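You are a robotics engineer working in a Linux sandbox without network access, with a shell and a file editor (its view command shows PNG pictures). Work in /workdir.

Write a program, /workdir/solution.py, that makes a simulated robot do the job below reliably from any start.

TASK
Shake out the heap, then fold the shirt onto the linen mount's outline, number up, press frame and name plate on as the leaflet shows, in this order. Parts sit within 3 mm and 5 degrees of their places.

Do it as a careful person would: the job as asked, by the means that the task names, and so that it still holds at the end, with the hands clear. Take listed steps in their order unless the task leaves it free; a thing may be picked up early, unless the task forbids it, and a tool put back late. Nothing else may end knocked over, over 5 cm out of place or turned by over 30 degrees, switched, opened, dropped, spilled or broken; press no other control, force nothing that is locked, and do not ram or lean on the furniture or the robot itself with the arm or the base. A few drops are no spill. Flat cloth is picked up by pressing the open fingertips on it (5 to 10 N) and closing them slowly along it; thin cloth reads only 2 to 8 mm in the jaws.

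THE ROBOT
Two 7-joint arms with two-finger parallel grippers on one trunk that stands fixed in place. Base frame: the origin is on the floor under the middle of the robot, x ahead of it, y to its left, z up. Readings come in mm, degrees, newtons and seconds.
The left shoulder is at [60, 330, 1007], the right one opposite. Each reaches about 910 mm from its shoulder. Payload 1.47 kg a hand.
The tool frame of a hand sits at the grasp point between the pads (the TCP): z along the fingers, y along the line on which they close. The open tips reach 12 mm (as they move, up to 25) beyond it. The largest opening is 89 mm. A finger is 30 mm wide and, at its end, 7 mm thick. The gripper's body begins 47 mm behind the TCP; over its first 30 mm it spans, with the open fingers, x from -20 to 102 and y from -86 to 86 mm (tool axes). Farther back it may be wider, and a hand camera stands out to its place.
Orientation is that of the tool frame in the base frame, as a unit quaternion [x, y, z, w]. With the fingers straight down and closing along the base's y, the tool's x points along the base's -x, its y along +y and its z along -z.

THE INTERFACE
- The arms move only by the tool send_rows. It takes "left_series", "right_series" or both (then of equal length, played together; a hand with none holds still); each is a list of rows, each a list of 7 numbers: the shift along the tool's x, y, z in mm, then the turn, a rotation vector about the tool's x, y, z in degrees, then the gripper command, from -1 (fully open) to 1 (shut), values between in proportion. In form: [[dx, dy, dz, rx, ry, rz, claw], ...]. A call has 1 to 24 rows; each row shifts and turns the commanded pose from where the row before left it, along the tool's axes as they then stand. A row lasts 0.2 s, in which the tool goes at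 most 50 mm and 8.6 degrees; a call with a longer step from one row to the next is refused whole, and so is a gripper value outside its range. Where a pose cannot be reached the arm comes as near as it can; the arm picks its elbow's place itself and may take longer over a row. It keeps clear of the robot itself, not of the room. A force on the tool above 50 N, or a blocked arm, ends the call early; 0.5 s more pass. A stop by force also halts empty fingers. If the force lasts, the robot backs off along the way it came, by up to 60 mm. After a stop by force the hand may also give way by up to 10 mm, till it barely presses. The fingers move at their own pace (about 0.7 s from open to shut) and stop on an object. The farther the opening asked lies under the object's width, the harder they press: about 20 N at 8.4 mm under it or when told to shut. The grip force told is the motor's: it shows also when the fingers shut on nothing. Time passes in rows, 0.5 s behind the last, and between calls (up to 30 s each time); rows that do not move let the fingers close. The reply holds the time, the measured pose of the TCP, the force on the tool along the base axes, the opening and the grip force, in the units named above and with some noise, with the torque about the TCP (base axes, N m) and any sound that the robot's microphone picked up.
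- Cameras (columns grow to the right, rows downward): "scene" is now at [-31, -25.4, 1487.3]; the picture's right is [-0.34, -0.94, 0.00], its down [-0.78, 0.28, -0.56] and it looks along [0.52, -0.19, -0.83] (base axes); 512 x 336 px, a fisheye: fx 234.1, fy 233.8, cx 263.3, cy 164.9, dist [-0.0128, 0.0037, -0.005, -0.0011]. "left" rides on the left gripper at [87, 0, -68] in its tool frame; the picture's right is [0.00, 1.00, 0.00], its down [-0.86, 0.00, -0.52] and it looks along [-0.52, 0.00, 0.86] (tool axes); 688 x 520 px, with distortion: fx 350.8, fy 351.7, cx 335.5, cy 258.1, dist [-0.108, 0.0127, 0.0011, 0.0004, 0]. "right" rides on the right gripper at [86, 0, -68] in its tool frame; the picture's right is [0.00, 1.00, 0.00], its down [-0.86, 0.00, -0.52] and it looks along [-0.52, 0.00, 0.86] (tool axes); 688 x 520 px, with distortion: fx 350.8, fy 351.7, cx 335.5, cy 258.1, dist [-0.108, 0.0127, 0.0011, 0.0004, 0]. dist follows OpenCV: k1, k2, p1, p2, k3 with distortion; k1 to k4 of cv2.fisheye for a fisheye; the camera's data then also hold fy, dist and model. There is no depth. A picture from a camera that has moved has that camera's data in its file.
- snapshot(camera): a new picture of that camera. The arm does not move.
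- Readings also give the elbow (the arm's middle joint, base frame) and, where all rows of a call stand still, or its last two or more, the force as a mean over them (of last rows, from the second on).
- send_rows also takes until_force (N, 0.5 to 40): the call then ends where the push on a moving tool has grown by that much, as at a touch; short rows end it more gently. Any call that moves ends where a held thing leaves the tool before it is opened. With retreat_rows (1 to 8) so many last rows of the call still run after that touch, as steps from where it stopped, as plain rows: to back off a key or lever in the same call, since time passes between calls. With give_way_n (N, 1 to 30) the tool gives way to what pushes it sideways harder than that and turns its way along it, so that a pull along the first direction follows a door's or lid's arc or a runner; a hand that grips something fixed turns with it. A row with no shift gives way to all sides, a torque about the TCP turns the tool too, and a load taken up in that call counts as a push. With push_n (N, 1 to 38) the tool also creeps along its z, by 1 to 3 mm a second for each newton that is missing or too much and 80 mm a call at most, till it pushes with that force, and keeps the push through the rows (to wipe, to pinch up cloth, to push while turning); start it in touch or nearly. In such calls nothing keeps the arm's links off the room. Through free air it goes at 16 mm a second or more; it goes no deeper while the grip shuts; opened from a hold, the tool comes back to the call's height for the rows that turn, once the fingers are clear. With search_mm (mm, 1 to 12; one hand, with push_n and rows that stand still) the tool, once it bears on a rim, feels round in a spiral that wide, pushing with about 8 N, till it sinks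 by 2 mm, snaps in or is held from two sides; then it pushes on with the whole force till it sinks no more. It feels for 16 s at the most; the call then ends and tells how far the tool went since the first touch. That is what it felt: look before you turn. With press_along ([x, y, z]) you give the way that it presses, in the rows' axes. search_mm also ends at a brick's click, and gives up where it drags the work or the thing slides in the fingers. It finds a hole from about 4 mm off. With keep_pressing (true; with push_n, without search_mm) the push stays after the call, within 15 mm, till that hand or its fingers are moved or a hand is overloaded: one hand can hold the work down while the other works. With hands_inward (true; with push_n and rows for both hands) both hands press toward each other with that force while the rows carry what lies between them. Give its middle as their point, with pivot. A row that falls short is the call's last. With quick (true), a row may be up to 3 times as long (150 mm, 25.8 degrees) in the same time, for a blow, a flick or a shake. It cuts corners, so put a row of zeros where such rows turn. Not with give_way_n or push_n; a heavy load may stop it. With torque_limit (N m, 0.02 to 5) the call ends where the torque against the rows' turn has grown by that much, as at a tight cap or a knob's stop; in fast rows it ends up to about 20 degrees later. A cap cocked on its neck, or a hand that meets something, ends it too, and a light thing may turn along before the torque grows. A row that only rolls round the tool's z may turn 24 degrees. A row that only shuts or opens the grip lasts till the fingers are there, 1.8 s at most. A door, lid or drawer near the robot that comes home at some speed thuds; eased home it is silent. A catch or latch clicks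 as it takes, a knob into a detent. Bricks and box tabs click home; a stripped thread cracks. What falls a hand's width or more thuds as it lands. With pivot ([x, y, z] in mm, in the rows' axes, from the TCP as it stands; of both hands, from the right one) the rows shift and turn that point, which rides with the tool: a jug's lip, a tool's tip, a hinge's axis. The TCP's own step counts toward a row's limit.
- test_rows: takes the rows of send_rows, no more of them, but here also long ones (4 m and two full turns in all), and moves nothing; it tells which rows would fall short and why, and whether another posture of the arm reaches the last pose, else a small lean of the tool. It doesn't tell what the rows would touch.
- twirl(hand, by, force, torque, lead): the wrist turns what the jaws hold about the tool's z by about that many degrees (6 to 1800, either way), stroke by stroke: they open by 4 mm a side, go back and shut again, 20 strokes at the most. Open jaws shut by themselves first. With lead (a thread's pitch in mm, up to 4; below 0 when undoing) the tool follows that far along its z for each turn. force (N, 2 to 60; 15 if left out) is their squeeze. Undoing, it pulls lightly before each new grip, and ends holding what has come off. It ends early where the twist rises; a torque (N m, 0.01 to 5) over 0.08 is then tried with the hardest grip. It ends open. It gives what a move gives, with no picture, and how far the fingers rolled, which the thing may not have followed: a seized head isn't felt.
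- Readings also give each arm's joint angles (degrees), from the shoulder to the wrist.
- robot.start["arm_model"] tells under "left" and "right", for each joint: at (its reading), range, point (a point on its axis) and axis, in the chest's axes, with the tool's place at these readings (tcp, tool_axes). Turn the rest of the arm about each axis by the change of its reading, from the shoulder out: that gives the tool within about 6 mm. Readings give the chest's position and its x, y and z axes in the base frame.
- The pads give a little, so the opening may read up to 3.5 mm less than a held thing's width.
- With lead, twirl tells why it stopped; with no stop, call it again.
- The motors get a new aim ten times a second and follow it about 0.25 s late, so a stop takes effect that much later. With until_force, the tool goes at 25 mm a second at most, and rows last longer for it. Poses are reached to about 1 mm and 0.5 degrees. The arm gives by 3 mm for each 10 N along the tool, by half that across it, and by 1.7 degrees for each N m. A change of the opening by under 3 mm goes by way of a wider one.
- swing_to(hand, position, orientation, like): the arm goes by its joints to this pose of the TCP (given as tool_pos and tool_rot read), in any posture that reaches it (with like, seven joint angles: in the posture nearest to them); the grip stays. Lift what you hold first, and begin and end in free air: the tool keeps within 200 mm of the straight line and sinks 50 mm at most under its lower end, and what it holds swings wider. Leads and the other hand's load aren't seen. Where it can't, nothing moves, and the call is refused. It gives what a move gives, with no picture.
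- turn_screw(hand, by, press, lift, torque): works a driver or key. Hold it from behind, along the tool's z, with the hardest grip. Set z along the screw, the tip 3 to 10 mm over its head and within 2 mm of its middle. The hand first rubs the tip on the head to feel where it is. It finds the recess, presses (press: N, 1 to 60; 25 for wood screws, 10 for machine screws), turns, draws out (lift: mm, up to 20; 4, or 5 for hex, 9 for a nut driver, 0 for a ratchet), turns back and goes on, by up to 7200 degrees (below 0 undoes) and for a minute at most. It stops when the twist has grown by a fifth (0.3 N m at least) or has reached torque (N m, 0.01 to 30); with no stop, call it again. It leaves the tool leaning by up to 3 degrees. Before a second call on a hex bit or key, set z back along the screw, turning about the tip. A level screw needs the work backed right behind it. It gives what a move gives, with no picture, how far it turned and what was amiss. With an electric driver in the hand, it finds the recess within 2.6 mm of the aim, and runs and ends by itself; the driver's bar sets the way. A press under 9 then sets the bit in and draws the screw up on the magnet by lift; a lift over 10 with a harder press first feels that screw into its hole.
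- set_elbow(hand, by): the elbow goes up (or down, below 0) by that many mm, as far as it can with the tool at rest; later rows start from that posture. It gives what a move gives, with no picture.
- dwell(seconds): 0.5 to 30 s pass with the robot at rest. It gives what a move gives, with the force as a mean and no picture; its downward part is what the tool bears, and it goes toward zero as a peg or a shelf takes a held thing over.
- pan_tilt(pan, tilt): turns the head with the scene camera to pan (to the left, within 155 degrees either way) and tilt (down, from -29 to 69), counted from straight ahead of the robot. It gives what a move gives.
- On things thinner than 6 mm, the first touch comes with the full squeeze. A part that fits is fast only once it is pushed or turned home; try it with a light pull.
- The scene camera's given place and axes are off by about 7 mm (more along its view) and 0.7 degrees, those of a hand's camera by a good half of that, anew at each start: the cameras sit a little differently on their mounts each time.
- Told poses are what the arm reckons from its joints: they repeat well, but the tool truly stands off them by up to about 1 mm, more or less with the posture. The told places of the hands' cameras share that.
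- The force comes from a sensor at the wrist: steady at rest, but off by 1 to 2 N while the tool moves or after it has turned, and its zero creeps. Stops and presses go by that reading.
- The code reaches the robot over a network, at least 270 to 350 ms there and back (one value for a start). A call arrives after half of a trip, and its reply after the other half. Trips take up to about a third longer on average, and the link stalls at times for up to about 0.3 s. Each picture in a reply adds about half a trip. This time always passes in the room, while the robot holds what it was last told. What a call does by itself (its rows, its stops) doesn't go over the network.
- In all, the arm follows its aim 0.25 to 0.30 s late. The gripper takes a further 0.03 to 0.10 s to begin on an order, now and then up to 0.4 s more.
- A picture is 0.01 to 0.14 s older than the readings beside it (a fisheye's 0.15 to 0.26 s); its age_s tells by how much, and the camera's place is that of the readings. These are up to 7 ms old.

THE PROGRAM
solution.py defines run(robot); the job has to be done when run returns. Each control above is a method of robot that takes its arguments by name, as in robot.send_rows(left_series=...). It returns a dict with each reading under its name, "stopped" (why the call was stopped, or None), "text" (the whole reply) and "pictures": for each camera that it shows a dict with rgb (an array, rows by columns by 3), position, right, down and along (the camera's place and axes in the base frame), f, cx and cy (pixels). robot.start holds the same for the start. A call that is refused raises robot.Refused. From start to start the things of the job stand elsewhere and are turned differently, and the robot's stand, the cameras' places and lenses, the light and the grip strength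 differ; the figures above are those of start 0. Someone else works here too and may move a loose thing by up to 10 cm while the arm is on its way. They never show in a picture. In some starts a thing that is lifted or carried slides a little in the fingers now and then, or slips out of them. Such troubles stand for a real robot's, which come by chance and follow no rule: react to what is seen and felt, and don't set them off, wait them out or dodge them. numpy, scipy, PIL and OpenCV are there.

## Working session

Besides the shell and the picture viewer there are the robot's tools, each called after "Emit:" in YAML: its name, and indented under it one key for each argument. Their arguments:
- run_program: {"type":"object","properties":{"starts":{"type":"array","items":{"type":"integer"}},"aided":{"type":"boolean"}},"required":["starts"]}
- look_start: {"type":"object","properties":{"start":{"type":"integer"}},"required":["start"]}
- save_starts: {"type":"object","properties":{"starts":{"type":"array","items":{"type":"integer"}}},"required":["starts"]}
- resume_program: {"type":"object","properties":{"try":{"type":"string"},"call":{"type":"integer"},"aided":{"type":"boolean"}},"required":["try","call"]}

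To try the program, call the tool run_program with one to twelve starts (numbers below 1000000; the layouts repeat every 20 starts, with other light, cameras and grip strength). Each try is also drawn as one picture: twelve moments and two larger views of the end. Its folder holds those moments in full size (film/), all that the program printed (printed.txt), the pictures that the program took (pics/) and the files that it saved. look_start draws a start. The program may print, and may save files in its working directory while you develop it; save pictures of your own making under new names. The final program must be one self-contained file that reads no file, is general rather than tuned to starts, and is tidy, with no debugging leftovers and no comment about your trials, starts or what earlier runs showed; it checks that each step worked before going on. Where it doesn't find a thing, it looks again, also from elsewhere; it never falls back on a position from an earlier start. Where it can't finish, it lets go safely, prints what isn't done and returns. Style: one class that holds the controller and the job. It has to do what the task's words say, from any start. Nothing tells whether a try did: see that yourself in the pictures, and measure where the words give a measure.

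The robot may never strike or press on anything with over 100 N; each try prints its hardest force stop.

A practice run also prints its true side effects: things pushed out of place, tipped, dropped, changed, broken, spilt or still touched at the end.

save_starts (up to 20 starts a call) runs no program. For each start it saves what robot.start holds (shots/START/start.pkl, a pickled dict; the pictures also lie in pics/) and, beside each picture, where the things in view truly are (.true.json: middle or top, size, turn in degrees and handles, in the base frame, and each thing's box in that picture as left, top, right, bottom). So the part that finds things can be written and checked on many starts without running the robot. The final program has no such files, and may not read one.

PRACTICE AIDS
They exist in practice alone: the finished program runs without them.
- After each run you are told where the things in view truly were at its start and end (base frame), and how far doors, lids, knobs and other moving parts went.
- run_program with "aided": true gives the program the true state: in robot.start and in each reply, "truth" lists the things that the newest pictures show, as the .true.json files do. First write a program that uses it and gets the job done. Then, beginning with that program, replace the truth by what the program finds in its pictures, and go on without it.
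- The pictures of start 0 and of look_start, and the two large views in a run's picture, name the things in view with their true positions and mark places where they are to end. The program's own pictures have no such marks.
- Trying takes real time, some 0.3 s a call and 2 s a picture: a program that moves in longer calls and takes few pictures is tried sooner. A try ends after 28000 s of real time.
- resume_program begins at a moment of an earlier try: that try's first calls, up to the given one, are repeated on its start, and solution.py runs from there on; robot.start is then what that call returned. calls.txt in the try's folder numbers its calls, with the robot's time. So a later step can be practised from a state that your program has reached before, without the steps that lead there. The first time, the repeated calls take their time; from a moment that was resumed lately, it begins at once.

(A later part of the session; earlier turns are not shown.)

```bash
cd /workdir; cat src/d_shirt.py
```

```text
    # ---- Handling cloth

    def trace(self, view, low, high, thickness=3.0):
        """The shirt as a picture shows it between two corners on the table."""
        points = grid(np.maximum(low, DESK[0]), np.minimum(high, DESK[1]), 2.0)
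        cloth, printed = cloth_masks(sample(view, at(points, self.ground(points) + thickness)), 2.0)
        return Cloth(border(cloth, points), points[cloth], points[printed]) if cloth.sum() > 400 else None

    def see_shirt(self, xy, height=520, thickness=3.0):
        """Looks down at the shirt, expected at xy, from above its middle."""
        self.park()
        for attempt in range(4):
            xy = np.clip(xy, (330, -550), (520, 450))
            view = self.look_down("left" if xy[1] > 0 else "right", xy, height)
            cloth = self.trace(view, xy - 450, xy + 450, thickness) or self.trace(self.look("scene"), *DESK)
            if cloth is None:
                xy = np.array([420, self.lane + 300 * (-1) ** attempt])
                continue
            middle = (cloth.edge.min(0) + cloth.edge.max(0)) / 2
            if cloth.edge[:, 0].max() > xy[0] + 0.44 * height:
                middle[0] = max(middle[0], xy[0] + 61)
            if attempt > 1 or np.all(np.abs(np.clip(middle, (330, -550), (520, 450)) - xy) < (60, 130)):
                return cloth
            xy = middle
        raise Mishap("the shirt is not found")

    def see_hanging(self, hands):
        """How far the shirt seems to hang below the hands, and the area of print that faces the robot."""
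        top = np.mean([self.tips(hand) for hand in hands], 0)
        plane = grid((top[1] - 200, self.table + 20), (top[1] + 200, top[2]), 3.0)
        cloth, printed = cloth_masks(sample(self.look("scene"), np.insert(plane, 0, top[0], axis=-1)), 3.0)
        if not cloth.any():
            raise Mishap("the shirt did not come up")
        return top[2] - plane[cloth][:, 1].min(), 9 * printed.sum()

    def hampered(self, spots):
        """Tells at which places the frame, the pad's steps or the table's ends are in a pinch's way."""
        return ((np.abs(beyond(self.frame, FRAME.size, spots)) < 15) | (np.abs(beyond(self.mount, PAD, spots) + 12) < 36)
                | (spots[..., 0] > DESK[1][0] - 45) | (spots[..., 0] < DESK[0][0] + 45))

    def pinch(self, spots, headings=None, gap=40.0, lean=0.0):
        """Presses the open fingertips on the cloth and closes them slowly; lean sets the wrists apart."""
        poses = {}
        for hand, spot in spots.items():
            floor = self.ground(spot + grid((-20, -20), (21, 21), 20)).max()
            pose = self.reach(hand, at(spot, floor + 6), (headings or {}).get(hand), (0, lean * SIDE[hand]), gap, level=True)
            poses[hand] = moved(pose, Z * FINGER / 2 * abs(np.sin(np.radians(pose.lean))))
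        self.plan({hand: moved(pose, 110 * Z) for hand, pose in poses.items()}, 90)
        self.plan({hand: moved(pose, 12 * Z) for hand, pose in poses.items()})
        for _ in range(2):
            self.move(poses)
            self.plan(poses, rows=2)
            self.plan(self.shifted(poses, gap=0.0), rows=4)
            self.move(self.shifted(poses), push_n=6)
            poses = {hand: pose._replace(gap=gap + 25) for hand, pose in poses.items() if not self.holds(hand)}
            if not poses:
                return
            self.plan(self.shifted(poses, 20 * Z))
            self.plan(self.shifted(poses, gap=gap + 25), rows=3)
        raise Mishap("the fingers closed on nothing")

    def pinch_pair(self, left, right, gap=40.0, lean=0.0):
        """Pinches two places, closing across the line between them."""
        spots, across = {"left": left, "right": right}, 90 + wrapped(heading_of(left - right) - 90)
        outward = {"left": across, "right": across - 180}
        headings = {hand: outward[hand] - 180 * SIDE[hand] * (outward[hand] * SIDE[hand] > 150) for hand in HANDS}
        self.park()
        self.pinch(spots, headings, gap, lean)
        self.grip_turn = {hand: self.aim[hand].heading - across for hand in HANDS}

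    def in_line(self, middle, height, span, across=90.0, lean=0.0):
        """Poses for both hands that hold an edge; across is the heading from the right hand to the left."""
        return {hand: self.reach(hand, at(middle + SIDE[hand] * span / 2 * toward(across), self.table + height),
                                 across + self.grip_turn[hand], (0, lean * SIDE[hand])) for hand in HANDS}

    def span(self):
        return np.linalg.norm(self.tips("left") - self.tips("right"))

    def shake(self, hands, rise):
        for by in (rise, -rise, rise, -rise):
            self.plan(self.shifted(hands, by * Z), 140)
        self.move(self.shifted(hands), rows=2)

    def release(self, hands, away=(0.0, 0.0), brush=0.0):
        """Opens the fingers, giving way so that they do not push the cloth, brushes its ridge over and lifts them off."""
        self.plan(self.shifted(hands, at(away, 0.0), gap=32.0), rows=2)
        self.plan(self.shifted(hands, at(brush * unit(away), 0.0)), 15)
        self.plan(self.shifted(hands, at(away, 25.0)), 15)
        self.lift_off(hands, 110)

    def put_cloth_down(self):
        """Lowers whatever cloth is held, lets go and takes the hands away."""
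        self.halt()
        holding = [hand for hand in HANDS if self.holds(hand) and self.tips(hand)[2] > self.table + 130]
        with suppress(Mishap):
            if len(holding) == 1:
                self.plan(self.resting([OTHER[holding[0]]]), 90)
                self.plan({hand: self.reach(hand, at((430, self.lane), self.tips(hand)[2])) for hand in holding}, 60)
            self.move({hand: self.reach(hand, at(self.tips(hand), self.table + 120), self.aim[hand].heading) for hand in holding})
        with suppress(Mishap):
            self.release(HANDS)
            self.play()
        self.park()

    # ---- Shaking out

    def pick_tip(self, edge, distance):
        """The spot to pinch at the edge's farthest corner that the fingers can get at."""
        spots = edge + 16 * bends(edge, 30)[1]
        return spots[tip(edge, distance - 300 * self.hampered(spots))]

    def dangle(self, hand):
        """Shakes the shirt in one hand, then trails it on the table; the other hand pinches its lowest corner."""
        side, other = SIDE[hand], OTHER[hand]
        under = np.array([430.0, side * max(side * self.lane - 150, -130)])
        self.lift_off([hand], 180)
        self.plan({hand: self.reach(hand, at(under, self.table + 600), tilt=(0, 45 * side))} | self.resting([other]), 80)
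        self.shake([hand], -130)
        length = self.see_hanging([hand])[0] - 35
        end = under + (0, side * 300)
        self.plan({hand: self.reach(hand, at(under, self.table + length + 20), tilt=(0, 35 * side))}, 70)
        self.plan({hand: self.reach(hand, at(end, self.table + max(length - 230, 120)), tilt=(0, 15 * side))}, 55)
        self.plan({other: self.reach(other, at(under, self.table + 240), gap=89.0, level=True)}, 100)
        self.move(self.shifted([other]))
        cloth = self.trace(self.look(other), under - 260, under + 260)
        if cloth is None:
            raise Mishap("the shirt's lowest corner is not seen")
        self.pinch({other: self.pick_tip(cloth.edge, -side * cloth.edge[:, 1])})
        return length

    def untangle(self, cloth):
        """Passes the shirt from hand to hand by its lowest corner, till both hold it at its full length."""
        spot = self.pick_tip(cloth.edge, np.linalg.norm(cloth.edge - cloth.points.mean(0), axis=1))
        hand = "left" if spot[1] > self.lane / 2 else "right"
        self.park()
        self.pinch({hand: spot})
        for passes in range(5):
            if self.dangle(hand) > 425 - 15 * max(passes - 2, 0) or passes == 4:
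                break
            self.plan(self.shifted([hand], gap=50.0), rows=2)
            self.plan(self.shifted([hand], (0, 60 * SIDE[hand], 50)) | self.shifted([OTHER[hand]], 60 * Z), 80)
            hand = OTHER[hand]
        self.grip_turn = {"left": 0.0, "right": -180.0}

    def stretch_and_lay(self):
        """Pulls the two held corners apart, shakes the shirt and draws it out on the table."""
        span = self.span()
        self.plan({hand: moved(self.aim[hand], Z * max(self.table + 150 - self.aim[hand].place[2], 0)) for hand in HANDS}, 60)
        self.plan(self.in_line((360, self.lane), 410, span, lean=20), 70)
        self.move(self.shifted(HANDS))
        self.move({hand: moved(self.aim[hand], SIDE[hand] * (540 - span) / 2 * Y) for hand in HANDS}, 10, until_force=3)
        span = self.span() - 8
        self.plan(self.in_line((360, self.lane), 410, span, lean=20))
        self.shake(HANDS, 120)
        self.plan(self.in_line((250, self.lane), 360, span, lean=20), 60)
        self.plan(self.in_line((615, self.lane), 110, span), 60)
        self.plan(self.in_line((640, self.lane), 20, span - 20))
        self.release(HANDS)

    def far_corners(self, edge):
        """The corner that hung lowest and the held one farthest from it, if these lie far enough apart."""
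        ends = [self.pick_tip(edge, side * edge[:, 1] + edge[:, 0] / 2) for side in (1, -1)]
        depth = (edge - ends[0]) @ toward(heading_of(ends[0] - ends[1]) + 90)
        apart = np.max([np.linalg.norm(edge - end, axis=1) for end in ends], 0)
        low = self.pick_tip(edge, apart - 1000 * (depth < 0.7 * depth.max()))
        far = max(ends, key=lambda end: np.linalg.norm(end - low))
        return [low, far] if depth.max() > 150 and np.linalg.norm(far - low) > 340 else None

    def hem_spots(self, edge):
        """The places to pinch at the hem's corners, if it shows."""
        hem = find_hem(edge)
        if hem is None:
            return None
        first, second = edge[list(hem)]
        along = unit(second - first)
        inward = toward(heading_of(along) + 90)
        return [first + 18 * along + 14 * inward, second - 18 * along + 14 * inward]

    def hang_by_hem(self, left, right):
        """Lifts the shirt by its hem and shakes it; tells whether the number faces the robot."""
        self.pinch_pair(left, right)
        span = np.linalg.norm(left - right)
        self.plan(self.shifted(HANDS, 150 * Z), 60)
        self.plan(self.in_line((360, self.lane), 530, span, lean=10), 70)
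        self.shake(HANDS, -100)
        return self.see_hanging(HANDS)[1] > 500

    def swap_hands(self):
        """Lays the hem down lengthwise, and gives the places where each hand takes the other's corner."""
        span, rim = self.span(), self.mount[1] - PAD[1] / 2
        self.plan(self.in_line((430, rim), 470, span, 45.0, 15), 70)
        self.plan(self.in_line((450, rim + 110), 380, span, 0.0, 20), 70)
        self.plan(self.in_line((450, rim - 170), 22, span, 0.0, 20), 60)
        self.release(HANDS, (0, -8))
        spots = self.hem_spots(self.see_shirt(np.array([450, rim - 50])).edge)
        if spots is None:
            raise Mishap("the hem is not seen")
        return sorted(spots, key=lambda spot: spot[0])

    def turn_sleeves_back(self):
        """Trails the hanging shirt's back on the table, so that its sleeves do not curl under its front."""
        span = self.span()
        self.plan(self.in_line((540, self.lane), 440, span, lean=10), 60)
        self.plan(self.in_line((270, self.lane), 150, span), 55)
        self.plan(self.in_line((250, self.lane), 480, span, lean=10), 55)

    def lay_face_down(self):
        """Draws the hanging shirt out beside the mount, the collar toward the robot and a sleeve on the linen."""
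        span, lane = self.span(), self.mount[1] - PAD[1] / 2 - 105
        self.plan(self.in_line((215, lane), 455, span, lean=10), 50)
        self.plan(self.shifted(HANDS), rows=2)
        self.plan(self.in_line((650, lane), 45, span), 60)
        self.plan(self.in_line((670, lane), 12, span), 20)
        self.release(HANDS, (8, 0), self.hem_brush)

    def flat_pose(self, cloth, shoulders):
        """The pose of the hem, if the shirt lies spread out face down with its shoulders at least that wide."""
        far = np.percentile(cloth.points[:, 0], 98)
        guess = (far + 8, cloth.points[cloth.points[:, 0] > far - 150, 1].mean(), 180.0)
        pose, width, stray = fit_body(cloth.edge, guess, HEM, 200)
        length, collar = extent(cloth, pose)
        if abs(width - HEM) > 25 or stray > 12 or length < LENGTH - 55 or abs(collar) > 35 or abs(pose[2] - 180) > 15:
            return None
        pose[2] += np.degrees(collar / length)
        narrowest = min(side_edge(cloth, pose, side, [length - 65])[0] for side in (1, -1))
        return pose if len(cloth.print) < 100 and narrowest > shoulders else None

    def shake_out(self):
        """Brings the shirt from any state to lie flat; gives its outline and the pose of its hem."""
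        where, done = np.array([440, self.lane]), []
        for _ in range(16):
            cloth = self.see_shirt(where)
            where, hem = np.array([480, self.lane + 40]), self.hem_spots(cloth.edge)
            pose = self.flat_pose(cloth, self.shoulders - 15 * done.count("hem"))
            if pose is not None and "hem" in done:
                return cloth, pose
            try:
                if hem and done[-3:] != ["hem"] * 3 and done[-2:] != ["hem", "mishap"]:
                    done.append("hem")
                    if self.hang_by_hem(*sorted(hem, key=lambda spot: -spot[1])):
                        self.hang_by_hem(*self.swap_hands())
                    else:
                        self.turn_sleeves_back()
                    self.lay_face_down()
                    continue
                corners_apart = done[-1:] in (["untangle"], ["corners"]) and done[-2:] != ["corners"] * 2 and self.far_corners(cloth.edge)
                if corners_apart:
                    done.append("corners")
                    self.pinch_pair(*sorted(corners_apart, key=lambda spot: -spot[1]))
                else:
                    done.append("untangle")
                    self.untangle(cloth)
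                self.stretch_and_lay()
            except Mishap:
                done.append("mishap")
                self.put_cloth_down()
        raise Mishap("the shirt does not come to lie flat")

    # ---- Folding

    def fold_over(self, targets, tilt, rest, arc):
        """Carries pinched edges over, sets them down and lets go; arc holds pairs of a share of the way and a rise."""
        starts = {hand: self.aim[hand] for hand in targets}
        ends = {hand: self.reach(hand, at(target, self.ground(target) + rest), starts[hand].heading, tilt[hand])
                for hand, target in targets.items()}
        for k in range(len(arc[min(targets)])):
            self.plan({hand: moved(between(starts[hand], ends[hand], arc[hand][k][0]), arc[hand][k][1] * Z) for hand in targets}, 30)
        self.plan(ends, 20)
        way = np.mean([unit((ends[hand].place - starts[hand].place)[:2]) for hand in targets], 0)
        self.release(targets, 5 * way)

    def fold_side(self, cloth, pose, side):
        """Folds a sleeve and its side in; side is 1 for the one on the robot's left."""
        hand = "left" if side > 0 else "right"
        cross, length = OTHER[hand], extent(cloth, pose)[0]

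        def spot(along, out):
            return placed(pose, (along, -side * out))

        along = {hand: 34.0, cross: length - 118}
        out = {h: side_edge(cloth, pose, side, [along[h]])[0] - 17 for h in HANDS}
        while out[cross] > 150 and beyond(self.frame, FRAME.size, spot(along[cross], out[cross])) < 82:
            out[cross] -= 3
        self.park()
        self.pinch({cross: spot(along[cross], out[cross])}, {cross: 0.0})
        climbed = self.ground(spot(along[cross], out[cross])) - self.table
        self.plan(self.shifted([cross], 15 * Z), 15)
        aside = at(spot(along[cross], min(out[cross] - 15, 160)), self.table + 50 + climbed / 2)
        self.plan({cross: self.reach(cross, aside, self.aim[cross].heading, (0, -35 * side))}, 30)
        self.pinch({hand: spot(along[hand], out[hand])}, {hand: 0.0})
        out[cross] += climbed / 3
        self.fold_over({h: spot(along[h], FOLDED[1] + self.side_slack - out[h]) for h in HANDS},
                       {hand: (0, -10 * side), cross: (0, -25 * side)}, 15,
                       {hand: ((0.1, 18), (0.4, 32), (0.75, 22)), cross: ((0.2, 35), (0.45, 42), (0.8, 22))})

    def tuck_in(self, pose, side):
        """Draws a folded side farther in where it stands out."""
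        for tucks in range(4):
            cloth = self.see_shirt(placed(pose, (LENGTH / 2, 0)), thickness=7)
            places = np.arange(15, extent(cloth, pose)[0] - 20, 10)
            edge = side_edge(cloth, pose, side, places)
            self.note("edge", edge.round().astype(int).tolist())
            excess = edge.max() - FOLDED[1] / 2
            if excess < 10 or tucks == 3:
                break
            hand = "left" if placed(pose, (0, 0))[1] + 200 * side > 0 else "right"
            along = np.clip(np.average(places, weights=np.maximum(edge - edge.max() + 6, 0) * (np.abs(places - places[edge.argmax()]) < 60)), 25, places[-1] - 15)
            start = edge.max() - 28
            self.park()
            self.pinch({hand: placed(pose, (along, -side * start))}, {hand: 0.0}, gap=30.0)
            self.fold_over({hand: placed(pose, (along, -side * (start - 1.6 * excess)))}, {hand: (0, 0)}, 15, {hand: ((0.3, 12), (0.7, 12))})
        self.require(excess < 14 and np.percentile(edge, 30) > FOLDED[1] / 2 - 16, "a side is not folded straight")
        return cloth

    def fold_hem(self, cloth, pose):
        """Folds the hem up to the collar."""
        length = extent(cloth, pose)[0]
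        start = local(pose, cloth.edge)[:, 0].clip(-40, 40)
        start = np.percentile(start[start < 40], 35) + 14
        out = {hand: SIDE[hand] * (side_edge(cloth, pose, SIDE[hand], [start + 15])[0] - 26) for hand in HANDS}
        self.pinch_pair(*(placed(pose, (start, -out[hand])) for hand in HANDS), lean=12)
        end = 2 * (length - FOLDED[0]) - start + self.hem_slack
        self.fold_over({hand: placed(pose, (end, -out[hand])) for hand in HANDS}, {hand: (0, 12 * SIDE[hand]) for hand in HANDS}, 24,
                       dict.fromkeys(HANDS, ((0.12, 75), (0.4, 135), (0.65, 128), (0.9, 62))))

    def see_packet(self, xy, heading):
        """The folded shirt's outline, the pose of its fold with x toward the collar, its length and its width."""
        cloth = self.see_shirt(xy, 420, thickness=12)
        along = cloth.edge @ toward(heading)
        middle = (cloth.edge.min(0) + cloth.edge.max(0)) / 2
        guess = middle + toward(heading) * (np.percentile(along, 8) - middle @ toward(heading))
        pose, width, _ = fit_body(cloth.edge, (*guess, heading), FOLDED[1], 170)
        return cloth, pose, extent(cloth, pose)[0], width

    def lay_on_mount(self, fold, length, width, target):
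        """Lifts the folded shirt by its fold and draws it onto the mount, collar first, so that the number comes up."""
        span, hang, side = width - 54, length - 25, np.sign(toward(fold[2])[0])
        self.pinch_pair(*(placed(fold, (self.fold_inset, side * SIDE[hand] * span / 2)) for hand in HANDS), gap=self.fold_gap, lean=12)
        floor, across = self.ground(fold[:2]) - self.table, 90 + wrapped(fold[2], 180)
        for along, rise in ((0.15, 0.35), (0.5, 0.78), (0.85, 1.05)):
            self.plan(self.in_line(placed(fold, (self.fold_inset + along * hang, 0)), floor + rise * hang, span, across, 12), 35)
        self.plan(self.in_line(placed(fold, (length - 20, 0)), LINEN_TOP + hang + 45, span, across, 12), 35)
        across, touch = 90 + target[2], length / 2 + 15
        self.plan(self.in_line(placed(target, (touch, 0)), LINEN_TOP + hang + 45, span, across, 12), 35)
        self.move(self.shifted(HANDS), rows=3)
        self.film("hang")
        for along, rise in ((0.03, 1.05), (0.2, 0.85), (0.6, 0.5), (0.92, 0.17)):
            self.plan(self.in_line(placed(target, (touch - along * hang, 0)), LINEN_TOP + rise * hang, span, across, 12), 30)
        self.plan(self.in_line(placed(target, (20 - length / 2, 0)), LINEN_TOP + 12, span, across, 12), 15)
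        self.release(HANDS, -5 * toward(target[2]), self.fold_brush)

    def require(self, fact, complaint):
        if not fact:
            raise Mishap(complaint)

    def mount_shirt(self):
        """Shakes the shirt out, folds it as the leaflet shows and lays it within the mount's outline."""
        cloth, pose = self.shake_out()
        for side in (-1, 1):
            self.fold_side(cloth, pose, side)
            cloth = self.tuck_in(pose, side)
        self.fold_hem(cloth, pose)
        cloth, fold, length, width = self.see_packet(placed(pose, (0.75 * LENGTH, 0)), pose[2])
        self.require(abs(length - FOLDED[0]) < 22 and abs(width - FOLDED[1]) < 22, "the folded shirt has not the outline's size")
        self.check_mount()
        target = self.mount.copy()
        for _ in range(3):
            self.lay_on_mount(fold, length, width, target)
            cloth, fold, length, width = self.see_packet(self.mount[:2], self.mount[2])
            self.require(abs(length - FOLDED[0]) < 22 and abs(width - FOLDED[1]) < 22 and len(cloth.print) > 150, "the fold came apart")
            q = local(self.mount, cloth.edge)
            off = np.array([*(q.min(0) + q.max(0)) / 2, fold[2] - self.mount[2]])
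            self.note("off", off.round(1), "size", np.ptp(q, axis=0).round(), "out", beyond(self.mount, FOLDED, cloth.edge).max().round(1))
            if beyond(self.mount, FOLDED, cloth.edge).max() < 12 and np.all(np.abs(off) < (12, 12, 5)):
                return
            target = target - 0.7 * off
        raise Mishap("the shirt does not lie within the outline")
```

```bash
cd /workdir; cat src/e_frame.py; cat dev/hooks.py dev/t4.py dev/t3.py dev/build.sh
```

```text
    # ---- The frame

    def set_down(self):
        """Lowers a rigid thing that is still held till it stands, and takes the hands away."""
        self.halt()
        holding = [hand for hand in HANDS if self.holds(hand)]
        with suppress(Mishap):
            if holding:
                self.move(self.shifted(holding, -130 * Z), 6, until_force=5)
        with suppress(Mishap):
            self.open_up(HANDS)
            self.play()
        self.park()

    def open_up(self, hands):
        self.plan(self.shifted(hands, gap=45.0), rows=3)
        self.plan({hand: moved(self.aim[hand], Z * max(self.table + 230 - self.aim[hand].place[2], 0)) for hand in hands}, 35)

    def find_frame(self):
        """Looks for the frame where it was last, then all along its way."""
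        way = [(400, self.mount[1] - away) for away in range(0, 900, 175)]
        self.frame, self.rim = self.locate(FRAME, self.rim, [self.frame, *sorted(way, key=lambda xy: abs(xy[1] - self.frame[1]))])

    def on_rails(self, rails, pose, heights, gap=0.0):
        """Poses astride the frame's side rails, at the given places in its plane, for a pose of the frame."""
        return {hand: Pose(at(placed(pose, spot), heights[hand]), pose[2], 0.0, 0.0, gap) for hand, spot in rails.items()}

    def grip_rails(self, rails):
        """Feels down to the glass with each hand and grips; gives the hands' heights."""
        glass = self.table + self.rim - GLASS + TIP
        over = self.on_rails(rails, self.frame, dict.fromkeys(rails, glass), 45.0)
        self.park()
        for hand, pose in over.items():
            self.swing(hand, moved(pose, 130 * Z))
        self.move({hand: moved(pose, 22 * Z) for hand, pose in over.items()}, 25)
        heights = {}
        for hand, pose in over.items():
            if not self.move({hand: moved(pose, -24 * Z)}, 3, until_force=3):
                raise Mishap("the frame is not where it was seen")
            heights[hand] = self.aim[hand].place[2] + 0.5
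            self.move(self.on_rails({hand: rails[hand]}, self.frame, heights, 45.0))
        self.plan(self.shifted(rails, gap=0.0), rows=3)
        self.move(self.shifted(rails), rows=3)
        if not all(self.holds(hand, RAIL - 6) and not self.holds(hand, RAIL + 5) for hand in rails):
            raise Mishap("the fingers missed the frame's rail")
        return heights

    def draw_frame(self):
        """Slides the frame off its board into the lane, where both hands reach it."""
        rails = {"right": (0.0, (FRAME.size[1] - RAIL) / 2)}
        self.grip_rails(rails)
        way = toward(self.frame[2] + 90) * (self.mount[1] - 360 - self.frame[1]) / toward(self.frame[2] + 90)[1]
        self.plan(self.shifted(rails, 6 * Z), 3)
        self.move(self.shifted(rails, at(way, 0.0)), 15)
        self.frame, self.rim = self.frame + (*way, 0.0), FRAME_HEIGHT
        self.move(self.shifted(rails, -25 * Z), 3, until_force=5)
        self.open_up(rails)

    def seat_frame(self, rails, home):
        """Lowers the held frame over the linen, feels for the fit and presses it home; home are the hands' heights then."""
        def lacking():
            return max(self.aim[hand].place[2] - home[hand] for hand in HANDS)

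        self.clicked = False
        self.move(self.on_rails(rails, self.mount, {hand: home[hand] + 20 for hand in HANDS}), 12)
        self.frame, self.rim = self.mount.copy(), SEAT_TOP + FRAME_HEIGHT
        self.move(self.on_rails(rails, self.mount, {hand: home[hand] - 2 for hand in HANDS}), 2, until_force=6)
        if lacking() > 13:
            raise Mishap("the frame stands on something")
        spiral = ((0, 0), (1, 0), (1, 1), (0, 1), (-1, 1), (-1, 0), (-1, -1), (0, -1), (1, -1), (2, -0.5), (2, 0.5), (0, 0.5), (-2, 0.5), (-2, -0.5))
        for step in spiral:
            if self.clicked or lacking() < 4.5:
                break
            heights = {hand: self.aim[hand].place[2] for hand in HANDS}
            self.move(self.on_rails(rails, self.mount + (*np.multiply(step, 2.6), 0), heights), rows=3, push_n=4)
        for force in (12, 22):
            if self.clicked or lacking() > 6:
                break
            self.move(self.shifted(HANDS), rows=5, push_n=force)
        if not self.clicked and lacking() > 1:
            raise Mishap("the frame does not click home")
        self.home.add("frame")

    def carry_frame(self):
        """Lifts the frame with both hands, carries it over the mount and presses it on."""
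        rails = {hand: SIDE[hand] * np.array([-60.0, (FRAME.size[1] - RAIL) / 2]) for hand in HANDS}
        heights = self.grip_rails(rails)
        home = dict.fromkeys(HANDS, self.table + SEAT_TOP + FRAME_HEIGHT - GLASS + TIP + 0.5)
        clear = {hand: home[hand] + LINEN_TOP - SEAT_TOP + 55 for hand in HANDS}
        self.plan(self.on_rails(rails, self.frame, {hand: heights[hand] + 8 for hand in HANDS}), 4)
        self.plan(self.on_rails(rails, self.frame + 0.15 * (self.mount - self.frame), clear), 18)
        self.move(self.on_rails(rails, self.mount, clear), 25)
        if not all(self.holds(hand, RAIL - 6) for hand in HANDS):
            raise Mishap("the frame slipped")
        self.seat_frame(rails, home)
        self.open_up(HANDS)

    def fit_frame(self):
        """Brings the frame within reach of both hands, and onto the mount."""
        self.find_frame()
        if self.frame[1] < self.mount[1] - 420:
            self.draw_frame()
            self.find_frame()
        if self.frame[1] < self.mount[1] - 270:
            self.check_mount()
        if "frame" not in self.home:
            self.carry_frame()
            self.find_frame()
        if np.linalg.norm(self.frame[:2] - self.mount[:2]) > 20:
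            self.home.discard("frame")
            raise Mishap("the frame does not sit on the mount")

    # ---- The name plate

    def find_plate(self):
        """Looks for the plate where it was last, then all along its way; sets its pose and gives what it lies on."""
        way = [(280, self.mount[1] - away) for away in range(0, 900, 140)]
        for xy in [self.plate[:2], *sorted(way, key=lambda xy: abs(xy[1] - self.plate[1]))]:
            hand = "left" if xy[1] > 0 else "right"
            floor = max(self.ground(np.array(xy)) - self.table, BOARD_TOP)
            view = self.look_down(hand, xy, floor + 300, heading_of(np.subtract(xy, SHOULDER[hand][:2])) + 130 * SIDE[hand])
            pose, contrast = find_band(view, PLATE, self.table + floor + PLATE_HEIGHT, xy, 130)
            if contrast > PLATE.contrast:
                self.plate = pose
                return max(self.ground(pose[:2]), self.table + BOARD_TOP)
        raise Mishap("the name plate is not found")

    def astride(self, hand, plate, height, gap=0.0):
        """A leaning pose with the fingers' lower corners at that height beside a plate; the camera looks straight down."""
        return Pose(at(plate, height + 28.7), plate[2] - 90.0 * SIDE[hand], -30.0, 0.0, gap)

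    def see_plate(self, hand, z, radius):
        """The pose of the plate in or under the fingers."""
        found = find_rectangle(self.look(hand), PLATE, z, self.aim[hand].place, radius)
        if found is None:
            raise Mishap("the name plate is not under the fingers")
        return found[0]

    def pick_plate(self, hand, floor):
        """Feels down to what the plate stands on, then grips it just above its pins and their slightly wider holder."""
        self.park()
        self.swing(hand, self.astride(hand, self.plate, floor + 160, 44.0))
        self.plan({hand: self.astride(hand, self.plate, floor + 60, 44.0)})
        self.move(self.shifted([hand]), rows=2)
        self.plate = self.see_plate(hand, floor + PLATE_HEIGHT, 25)
        self.move({hand: self.astride(hand, self.plate, floor + 20, 36.0)}, 12)
        if not self.move({hand: self.astride(hand, self.plate, floor - 18, 36.0)}, 3, until_force=2.5):
            raise Mishap("nothing is felt under the name plate")
        for rise in (PINS, 1.2, 1.2):
            self.plan(self.shifted([hand], gap=30.0), rows=2)
            self.plan(self.shifted([hand], rise * Z), rows=2)
            self.plan(self.shifted([hand], gap=0.0), rows=3)
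            self.move(self.shifted([hand]), rows=3)
            if not self.holds(hand, PLATE.size[0] + 1):
                break
        if not self.holds(hand, 8) or self.holds(hand, PLATE.size[0] + 1):
            raise Mishap("the fingers missed the name plate")

    def seat_plate(self, hand, seat):
        """Feels the held plate's pins into their holes in the near rail."""
        rim = self.table + self.rim
        for _ in range(3):
            self.plan({hand: self.astride(hand, seat, rim + 18)}, 15)
            self.move(self.shifted([hand]), rows=2)
            held = self.see_plate(hand, rim + 18 + PLATE_HEIGHT - PINS, 20)
            self.plan({hand: self.astride(hand, 2 * seat - held, rim + PINS + 2.5)}, 5)
            self.move(self.shifted([hand]), rows=2)
            self.move(self.shifted([hand]), rows=3, push_n=12, search_mm=5, press_along=(-axes_of(self.aim[hand])[2]).tolist())
            if self.clicked or self.aim[hand].place[2] < self.astride(hand, seat, rim + PINS / 2).place[2]:
                return
            self.plan(self.shifted([hand], 10 * Z), 5)
        self.move({hand: self.astride(hand, seat + (60, 0, 0), rim + 18)}, 15)
        raise Mishap("the name plate's pins do not find their holes")

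    def fit_plate(self):
        """Carries the name plate to the frame's near rail and presses it on."""
        self.rim = SEAT_TOP + FRAME_HEIGHT
        rim = self.table + self.rim
        seat = np.array([*placed(self.frame, ((RAIL - FRAME.size[0] - 1) / 2, 0)), self.frame[2]])
        floor = self.find_plate()
        hand = "left" if self.plate[1] > 150 or -390 < self.plate[1] < -100 else "right"
        self.clicked = False
        self.pick_plate(hand, floor)
        self.move(self.shifted([hand], 12 * Z), 3)
        if self.plate[1] < seat[1] - 270:
            self.plan({hand: self.astride(hand, self.plate + (90, 60, 0), floor + 18)}, 30)
            self.plan({hand: self.astride(hand, seat + (90, -230, 0), floor + 18)}, 30)
            self.plan({hand: self.astride(hand, seat + (50, -200, 0), rim + 16)}, 30)
        else:
            self.plan({hand: self.astride(hand, self.plate, rim + 16)}, 15)
        self.move({hand: self.astride(hand, seat + (50, 0, 0), rim + 16)}, 30)
        self.plate = seat
        self.seat_plate(hand, seat)
        self.plan(self.shifted([hand], gap=30.0), rows=3)
        self.plan(self.shifted([hand], 16 * Z), 8)
        self.move(self.shifted([hand], gap=0.0), rows=4)
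        for force in (15, 28):
            if not self.clicked:
                self.move(self.shifted([hand], -18 * Z), 2, until_force=force)
                self.move(self.shifted([hand], 8 * Z))
        self.plan(self.shifted([hand], 45 * Z, gap=60.0), 15)
        self.move(self.shifted([hand]), rows=2)
        off = self.see_plate(hand, rim + 6, 20) - seat
        if not self.clicked or np.hypot(*off[:2]) > 4 or abs(off[2]) > 4:
            raise Mishap("the name plate does not click home")
        self.open_up([hand])
        self.park()

    # ---- The job

    def persist(self, step, recover, tries):
        """Tries a step till it works; gives the last mishap if it never does."""
        for _ in range(tries):
            try:
                return step()
            except Mishap as mishap:
                last = mishap
                recover()
        return last

    def run(self):
        steps = [("finding the mount and the frame", self.survey, self.halt, 4),
                 ("folding the shirt onto the mount", self.mount_shirt, self.put_cloth_down, 8),
                 ("pressing the frame on", self.fit_frame, self.set_down, 8),
                 ("pressing the name plate on", self.fit_plate, self.set_down, 8)]
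        for k, (_, step, recover, tries) in enumerate(steps):
            mishap = self.persist(step, recover, tries)
            if mishap:
                print(f"Not done: {'; '.join(left[0] for left in steps[k:])} ({mishap}).")
                return
        print("The shirt is framed and the name plate is on.")


# ======== development hooks ========
import os, re, time, pickle, traceback
class Dev(ShirtFramer):
    CAP = 1e9
    hem_brush, fold_brush, fold_inset, fold_gap, side_slack, hem_slack, shoulders = 0, 0, 14, 40.0, 4, 0, 150
    def __init__(self, robot):
        super().__init__(robot)
        m = re.search(r"start(\d+)", os.getcwd())
        self.sid = int(m.group(1)) if m else -1
        self.logf, self.t0, self.k, self.stack, self.truth = open("log.txt", "a"), time.time(), 0, [], {}
        for name in dir(ShirtFramer):
            if name[0] != "_" and name not in QUIET and callable(getattr(ShirtFramer, name)):
                setattr(self, name, self.traced(name, getattr(self, name)))
    def note(self, *a): print(*a, file=self.logf, flush=True)
    def brief(self, v):
        if isinstance(v, Cloth): return f"Cloth(A={len(v.points)*4/100:.0f},print={len(v.print)*4})"
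        if isinstance(v, np.ndarray): return str(np.round(v, 1).tolist()) if v.size < 13 else f"arr{v.shape}"
        if isinstance(v, dict): return "view" if "rgb" in v else "{" + ",".join(f"{k}:{self.brief(x)}" for k, x in v.items()) + "}"
        if isinstance(v, (list, tuple)): return "(" + ",".join(map(self.brief, v)) + ")"
        if isinstance(v, float): return f"{v:.1f}"
        return getattr(v, "__name__", None) or str(v)
    def traced(self, name, f):
        def g(*a, **kw):
            self.note(" " * len(self.stack) + f"> {name}{self.brief(a)} {self.brief(kw) if kw else ''}"); self.stack.append(name)
            try: r = f(*a, **kw)
            except Mishap as e:
                self.note(" " * len(self.stack) + f"! {name}: {e}"); raise
            finally: self.stack.pop()
            if r is not None: self.note(" " * len(self.stack) + f"< {name} = {self.brief(r)}")
            return r
        return g
    def keep(self, r):
        for t in r.get("truth") or []: self.truth[t["name"]] = t
    def call(self, control, **kw):
        if time.time() - self.t0 > self.CAP:
            self.note("TIME CAP"); raise SystemExit
        try: super().call(control, **kw)
        except Mishap as e:
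            self.note("      REFUSED", control, self.brief({k: v for k, v in kw.items() if "series" not in k}), e); raise
        self.k += 1
        r = self.reading; self.keep(r)
        opts = {k: v for k, v in kw.items() if "series" not in k and k not in ("orientation", "like", "position")}
        n = max([len(v) for k, v in kw.items() if "series" in k] + [0])
        s = f"      #{self.k} {control} {n} {self.brief(opts)} t={r['clock']} real={time.time()-self.t0:.0f}"
        for h in HANDS:
            if h + "_series" in kw or kw.get("hand") == h:
                p = np.array(r[h + "_tool_pos"]); a = self.aim[h]
                s += f"\n         {h[0]} {np.round(p).astype(int).tolist()} h{a.heading:.0f} l{a.lean:.0f} r{a.roll:.0f} e{np.round(p - self.sent[h][0],1).tolist()} F{r[h+'_force']} g{r[h+'_finger_gap']}/{r[h+'_finger_force']:.0f} q{np.round(r[h+'_joint angles']).astype(int).tolist()} el{np.round(r[h+'_elbow']).astype(int).tolist()}"
        extra = [l for l in r["text"].split("\n") if not re.match(r"(clock|left_|right_|chest|head|left joints|right joints)", l)]
        if extra: s += "\n         TEXT " + " | ".join(extra)[:400]
        self.note(s)
    def look(self, camera):
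        snap = self.robot.snapshot
        class Tap:
            def snapshot(_, camera):
                self.shot = snap(camera=camera); return self.shot
        robot, self.robot = self.robot, Tap()
        try: view = super().look(camera)
        finally: self.robot = robot
        self.k += 1; self.keep(self.shot)
        tag = "-".join([s for s in self.stack if s not in ("run", "look_down", "see_shirt", "see_hanging", "locate")][-1:])
        name = f"p{self.k:03d}_{tag}_{camera[0]}"
        cv2.imwrite(name + ".png", np.asarray(self.shot["pictures"][camera]["rgb"])[:, :, ::-1])
        pickle.dump(dict(view={k: v for k, v in view.items() if k != "rgb"}, truth=self.shot.get("truth"), aim={h: tuple(p) for h, p in self.aim.items()},
                         mount=self.mount, frame=self.frame, rim=self.rim, lane=self.lane, table=self.table, offset=self.offset), open(name + ".pkl", "wb"))
        t = [t for t in self.shot.get("truth") or [] if t["name"] == "blue team shirt"]
        self.note("      pic", name, *([np.array(t[0]["own_corners"] + [t[0]["neck"]]).astype(int).tolist(), {k: v for k, v in t[0].items() if k not in ("name", "centre", "corners", "own_corners", "neck", "box")}] if t else []))
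        for t in self.shot.get("truth") or []:
            if t["name"] in ("glazed box frame", "name plate", "box frame board", "linen mount") and {"fit_frame", "fit_plate"} & set(self.stack):
                self.note("        true", t["name"], t["centre"], t["yaw"] + 90, t["tilt"], t["foot_top_z"])
        return view
    def film(self, tag):
        self.stack.append(tag); self.look("scene"); self.stack.pop()
QUIET = "swing park hampered lift_off on_rails astride halt persist pick_tip call measured holds plan row play move take_up_pose shifted ground reach tips resting look look_down in_line span trace shake release note require".split()
def run(robot):
    job = Trial(robot)
    try: job.run()
    except SystemExit: pass
    except Exception:
        job.note(traceback.format_exc()); print("CRASH")
class Trial(Dev):
    CAP = 4500
    def require(self, fact, complaint):
        if not fact: self.note("REQUIRE FAILED", complaint)
    def run(self):
        k = ORDER.index(self.sid) if self.sid in ORDER else 0
        self.hem_brush = (0, 25)[k % 2]
        self.fold_inset, self.fold_gap = ((14, 40.0), (20, 56.0))[k // 2 % 2]
        self.fold_brush = (0, 20, 0)[k // 4]
        self.note("VARIANT", self.hem_brush, self.fold_inset, self.fold_gap, self.fold_brush)
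        self.note(self.persist(self.survey, self.halt, 3))
        m = self.persist(self.mount_shirt, self.put_cloth_down, 1)
        if m and time.time() - self.t0 < 3000:
            self.note("AGAIN", m); m = self.persist(self.mount_shirt, self.put_cloth_down, 1)
        print("shirt", m); self.note("RESULT", m)
        if m and "within" not in str(m): return
        for step in (self.fit_frame, self.fit_plate):
            m = self.persist(step, self.set_down, 4)
            print(step.__name__, m); self.note("RESULT", m)
            if m: break
ORDER = [40, 41, 42, 45, 46, 47, 48, 49, 51, 53, 56, 59]
POLY = np.array([(0,-152),(240,-152),(235,-205),(315,-238),(385,-150),(420,-55),(405,0),(420,55),(385,150),(315,238),(235,205),(240,152),(0,152)], float)
class Trial(Dev):
    air = False
    AIR = True
    def move(self, goals, speed=45.0, rows=1, **options):
        if self.air: options = {}
        return super().move(goals, speed, rows, **options)
    def holds(self, hand, least=1.2): return self.air or super().holds(hand, least)
    def fake(self, pose, poly):
        e = np.vstack([np.linspace(a, b, int(np.linalg.norm(b - a) / 2) + 1) for a, b in zip(poly, np.roll(poly, -1, 0))])
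        return Cloth(placed(pose, e), placed(pose, e), np.zeros((0, 2)))
    def see_hanging(self, hands): return 450, 0
    def film(self, tag): pass
    def air_test(self):
        self.air = True; self.table += 100; self.park()
        rim = self.mount[1] - 136
        def tryit(f, *a):
            try: f(*a); self.park()
            except Mishap as e: self.note("AIR FAIL", f.__name__, e); print("AIR FAIL", f.__name__, e); self.put_cloth_down()
        def swap():
            self.hang_by_hem(np.array([600, self.lane + 135]), np.array([600, self.lane - 135]))
            self.see_shirt = lambda *a, **k: (self.park(), Cloth(None, None, None))[1]
            self.hem_spots = lambda e: [np.array([315, rim - 160]), np.array([585, rim - 160])]
            self.hang_by_hem(*self.swap_hands()); self.turn_sleeves_back(); self.lay_face_down()
        tryit(swap)
        pose = np.array([665, rim - 105, 180.0]); cloth = self.fake(pose, POLY)
        for side in (-1, 1): tryit(self.fold_side, cloth, pose, side)
        tryit(self.fold_hem, self.fake(pose, np.clip(POLY, -90, (500, 90))), pose)
        tryit(self.lay_on_mount, np.array([465, rim - 105, 180.0]), 220, 180, self.mount.copy())
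        tryit(self.lay_on_mount, self.mount - (110, 0, 0), 220, 180, self.mount.copy())
        del self.see_shirt
        self.air = False; self.table -= 100
    def run(self):
        self.note(self.persist(self.survey, self.halt, 3))
        if self.AIR and self.sid in (0, 2, 5, 7, 9, 16): self.air_test()
        for _ in range(3):
            try:
                cloth = self.see_shirt(np.array([440, self.lane]))
                self.park(); spot = cloth.points.mean(0)
                self.move({"left": self.reach("left", at(spot, self.table + 130), gap=60.0, level=True)}, 90)
                self.move(self.shifted(["left"], -100 * Z), 20)
                self.plan(self.shifted(["left"], gap=0.0), rows=4)
                self.lift_off(["left"], 330)
                self.plan({"left": self.reach("left", at((660, self.mount[1] + 10), self.table + 380))}, 70)
                self.plan(self.shifted(["left"]), rows=2)
                self.plan({"left": self.reach("left", at((690, self.mount[1] + 10), self.table + 60))}, 70)
                self.release(["left"]); self.park()
                break
            except Mishap: self.put_cloth_down()
        for step in (self.fit_frame, self.fit_plate):
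            m = self.persist(step, self.set_down, 4)
            print(step.__name__, m); self.note("RESULT", m)
            if m: break
#!/bin/sh
# usage: build.sh trialfile
cd /workdir; cat src/[a-y]_*.py dev/hooks.py "$1" > solution.py; python3 -m py_compile solution.py && wc -l solution.py
```

```bash
cd /workdir; cat dev/tv.py dev/sheet.py dev/pick.py dev/stages.py dev/lg.py dev/grid.py; ls runs | tail -30; ls; nproc; ls start0 start0/pics; ls shots | head -30
```

```text
import sys, pickle, glob, json, time
exec(open('/workdir/src/a_geometry.py').read())
def mkview(pic, offset=np.zeros(6)):
    u,_,v=np.linalg.svd(np.array([pic["right"],pic["down"],pic["along"]],float))
    return corrected(dict(pic, rgb=np.asarray(pic["rgb"],np.float32), told_place=np.array(pic["position"],float), told_axes=u@v), offset)
def ld(f):
    d=pickle.load(open(f,'rb')); return mkview(d['pic']), d.get('state')
def tr(st,name):
    for t in st.get('truth') or []:
        if t['name']==name: return t
exec(open('/workdir/src/b_cloth.py').read())
def shirt(st):
    t=tr(st,'blue team shirt'); return None if t is None else np.array(t['own_corners']+[t['neck']])
def topimg(col):
    return np.ascontiguousarray(np.nan_to_num(col)[::-1,::-1,::-1].astype(np.uint8))
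def pix(P,xy,cell=2.0):
    return (int(round((P[-1,-1,1]-xy[1])/cell)),int(round((P[-1,-1,0]-xy[0])/cell)))
def sheet(ims,out,cols):
    H=max(i.shape[0] for i in ims);W=max(i.shape[1] for i in ims)
    g=np.zeros((-(-len(ims)//cols)*H,cols*W,3),np.uint8)
    for k,i in enumerate(ims): g[k//cols*H:k//cols*H+i.shape[0],k%cols*W:k%cols*W+i.shape[1]]=i
    cv2.imwrite(out,g)
"""usage: sheet.py out cols cell files(pkl)...  hand pictures as top views, scene pictures as they are"""
import sys, pickle, numpy as np, cv2
exec(open('/workdir/dev/tv.py').read())
def ld2(f):
    d=pickle.load(open(f,'rb')); d['view']['rgb']=cv2.imread(f[:-4]+'.png')[:,:,::-1].astype(np.float32); return d['view'],d
def ground(d,xy):
    return 740+np.where(beyond(d['frame'],FRAME.size,xy)<0,83,18*(beyond(d['mount'],PAD,xy)<0)+9*(beyond(d['mount'],MOUNT.size,xy)<0))
def tile(f,cell,half=(300,330),marks=True):
    v,d=ld2(f)
    if f[-5]=='s' or d['frame'] is None:
        im=cv2.imread(f[:-4]+'.png'); 
        if f[-5]=='s': im=im[:300,90:420]
        im=cv2.resize(im,(int(2*half[1]/cell),int(2*half[0]/cell)),interpolation=cv2.INTER_CUBIC)
    else:
        c=np.array([468 if half[0]>=290 else v['place'][0],v['place'][1]]); P=grid(c-half,c+half,cell)
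        im=topimg(sample(v,at(P,(ground(d,P) if beyond(d['mount'],PAD,c)<0 else 740)+3)))
        s=shirt(d)
        if s is not None and marks:
            for k,p in enumerate(s): cv2.putText(im,'hhssn'[k],tuple(np.add(pix(P,p,cell),(-3,3))),0,0.38,(0,255,255))
    p=f.split('/'); cv2.putText(im,p[-2].split('start')[-1]+' '+p[-1][1:-6],(2,12),0,0.42,(255,255,255),1,cv2.LINE_AA)
    return im
if __name__=='__main__':
    import os
    half=tuple(map(int,os.environ.get('HALF','300,330').split(',')))
    sheet([tile(f,float(sys.argv[3]),half,not os.environ.get('NOMARK')) for f in sys.argv[4:]],sys.argv[1],int(sys.argv[2]))
"""pick.py run starts regex : last picture of each group of consecutive pictures whose tag matches"""
import sys,glob,re,os
run,starts,rx=sys.argv[1],sys.argv[2].split(','),sys.argv[3]
for s in starts:
    L=open(f'/workdir/runs/{run}_start{s}/log.txt').read().split('\n'); last=None; out=[]
    for l in L:
        m=re.match(r' +pic (\S+)',l)
        if m: last=m.group(1)
        if re.match(r' *[<!] (see_shirt|see_hanging)',l) or (m and 'see_' not in last and re.search('hang_s|dangle_[lr]',last)):
            if last and re.search(rx,last) and last not in out: out.append(last)
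    sl=slice(*[int(v) if v else None for v in sys.argv[4].split(':')]) if len(sys.argv)>4 else slice(None)
    print(' '.join(f'/workdir/runs/{run}_start{s}/{n}.pkl' for n in out[sl]))
"""stages.py run starts out : flat, after each side, packet, on mount"""
import sys,re,pickle,numpy as np,cv2
run,starts,out=sys.argv[1],sys.argv[2].split(','),sys.argv[3]; cell=float(sys.argv[4]) if len(sys.argv)>4 else 1.7
sys.argv=['x']; exec(open('/workdir/dev/sheet.py').read().split("if __name__")[0])
def top(f,c,half,z):
    v,d=ld2(f); P=grid(np.subtract(c,half),np.add(c,half),cell); im=topimg(sample(v,at(P,z)))
    p=f.split('/'); cv2.putText(im,p[-2].split('start')[-1]+' '+p[-1][1:-6],(2,12),0,0.38,(255,255,255),1,cv2.LINE_AA); return im
rows=[]
for s in starts:
    L=open(f'/workdir/runs/{run}_start{s}/log.txt').read().split('\n'); last=None; seq=[]
    for l in L:
        m=re.match(r' +pic (\S+)',l)
        if m: last=f'/workdir/runs/{run}_start{s}/{m.group(1)}.pkl'
        if re.match(r' *< shake_out',l): seq=[(last,(260,260),743)]
        if re.match(r' *< tuck_in',l): seq.append((last,(260,190 if len(seq)==1 else 130),747))
        if re.match(r' *< see_packet',l): seq.append((last,(260,130),752 if len(seq)==3 else 779))
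    ims=[]
    for k,(f,half,z) in enumerate(seq[:7]):
        d=pickle.load(open(f,'rb')); y=d['mount'][1]
        ims.append(top(f,(470 if k<3 else 400,y if k>3 else y-241+(60 if k==1 else 0)),half,z))
    rows.append(np.hstack(ims))
W=max(r.shape[1] for r in rows)
cv2.imwrite(out,np.vstack([np.pad(r,((0,0),(0,W-r.shape[1]),(0,0))) for r in rows]))
"""usage: lg.py run start from-regex [n] : compact log"""
import sys,re
L=open(f'/workdir/runs/{sys.argv[1]}_start{sys.argv[2]}/log.txt').read().split('\n')
i=next(k for k,l in enumerate(L) if re.search(sys.argv[3],l))
out=[]
for l in L[i:]:
    l=re.sub(r' +',' ',l); l=re.sub(r'\.0\b','',l); l=l.replace(', ',',')
    l=l.replace('; the commanded pose is now the measured one','').replace("the force on the tool changed by as much as was asked; the commanded pose now lies on the row's line,as far along as the tool got",'TOUCH')
    l=re.sub(r" \{'top_z.*",'',l); l=re.sub(r' real=\d+','',l).replace('send_rows ','').replace('{quick:True}','q').replace(' {} ',' ')
    if 'pic ' in l: l=' '.join(l.split()[:2])
    if re.match(r' [lr] \[',l): out[-1]+=' |'+l
    else: out.append(l)
print('\n'.join(out[:int(sys.argv[4]) if len(sys.argv)>4 else 60]))
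import sys, cv2, numpy as np, glob, os
# usage: grid.py out cols scale files...
out, cols, sc = sys.argv[1], int(sys.argv[2]), float(sys.argv[3])
ims=[]
for f in sys.argv[4:]:
    flip = f.endswith('@')
    f=f.rstrip('@')
    im=cv2.imread(f)
    if im is None: continue
    if flip: im=im[::-1,::-1].copy()
    im=cv2.resize(im,None,fx=sc,fy=sc,interpolation=cv2.INTER_AREA if sc<1 else cv2.INTER_CUBIC)
    p=f.split('/')
    cv2.putText(im,(p[-2][:14]+'/' if len(p)>1 else '')+p[-1][:-4],(3,13),0,0.42,(0,255,255),1,cv2.LINE_AA)
    ims.append(im)
H=max(i.shape[0] for i in ims);W=max(i.shape[1] for i in ims)
rows=-(-len(ims)//cols)
g=np.zeros((rows*H,cols*W,3),np.uint8)
for k,i in enumerate(ims):
    g[k//cols*H:k//cols*H+i.shape[0],k%cols*W:k%cols*W+i.shape[1]]=i
cv2.imwrite(out,g)
012_start2
012_start5
012_start6
012_start7
012_start8
012_start9
013_start0
013_start1
013_start11
013_start13
013_start16
013_start19
013_start2
013_start36
013_start5
013_start6
013_start7
013_start9
014_start40
014_start41
014_start42
014_start45
014_start46
014_start47
014_start48
014_start49
014_start51
014_start53
014_start56
014_start59
__pycache__
dev
old
pics
runs
shots
solution.py
src
start0
2
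start0:
pics

start0/pics:
000_left.json
000_left.png
000_right.json
000_right.png
000_scene.json
000_scene.png
0
1
10
11
12
13
14
15
16
17
18
19
2
3
4
5
6
7
8
9
```

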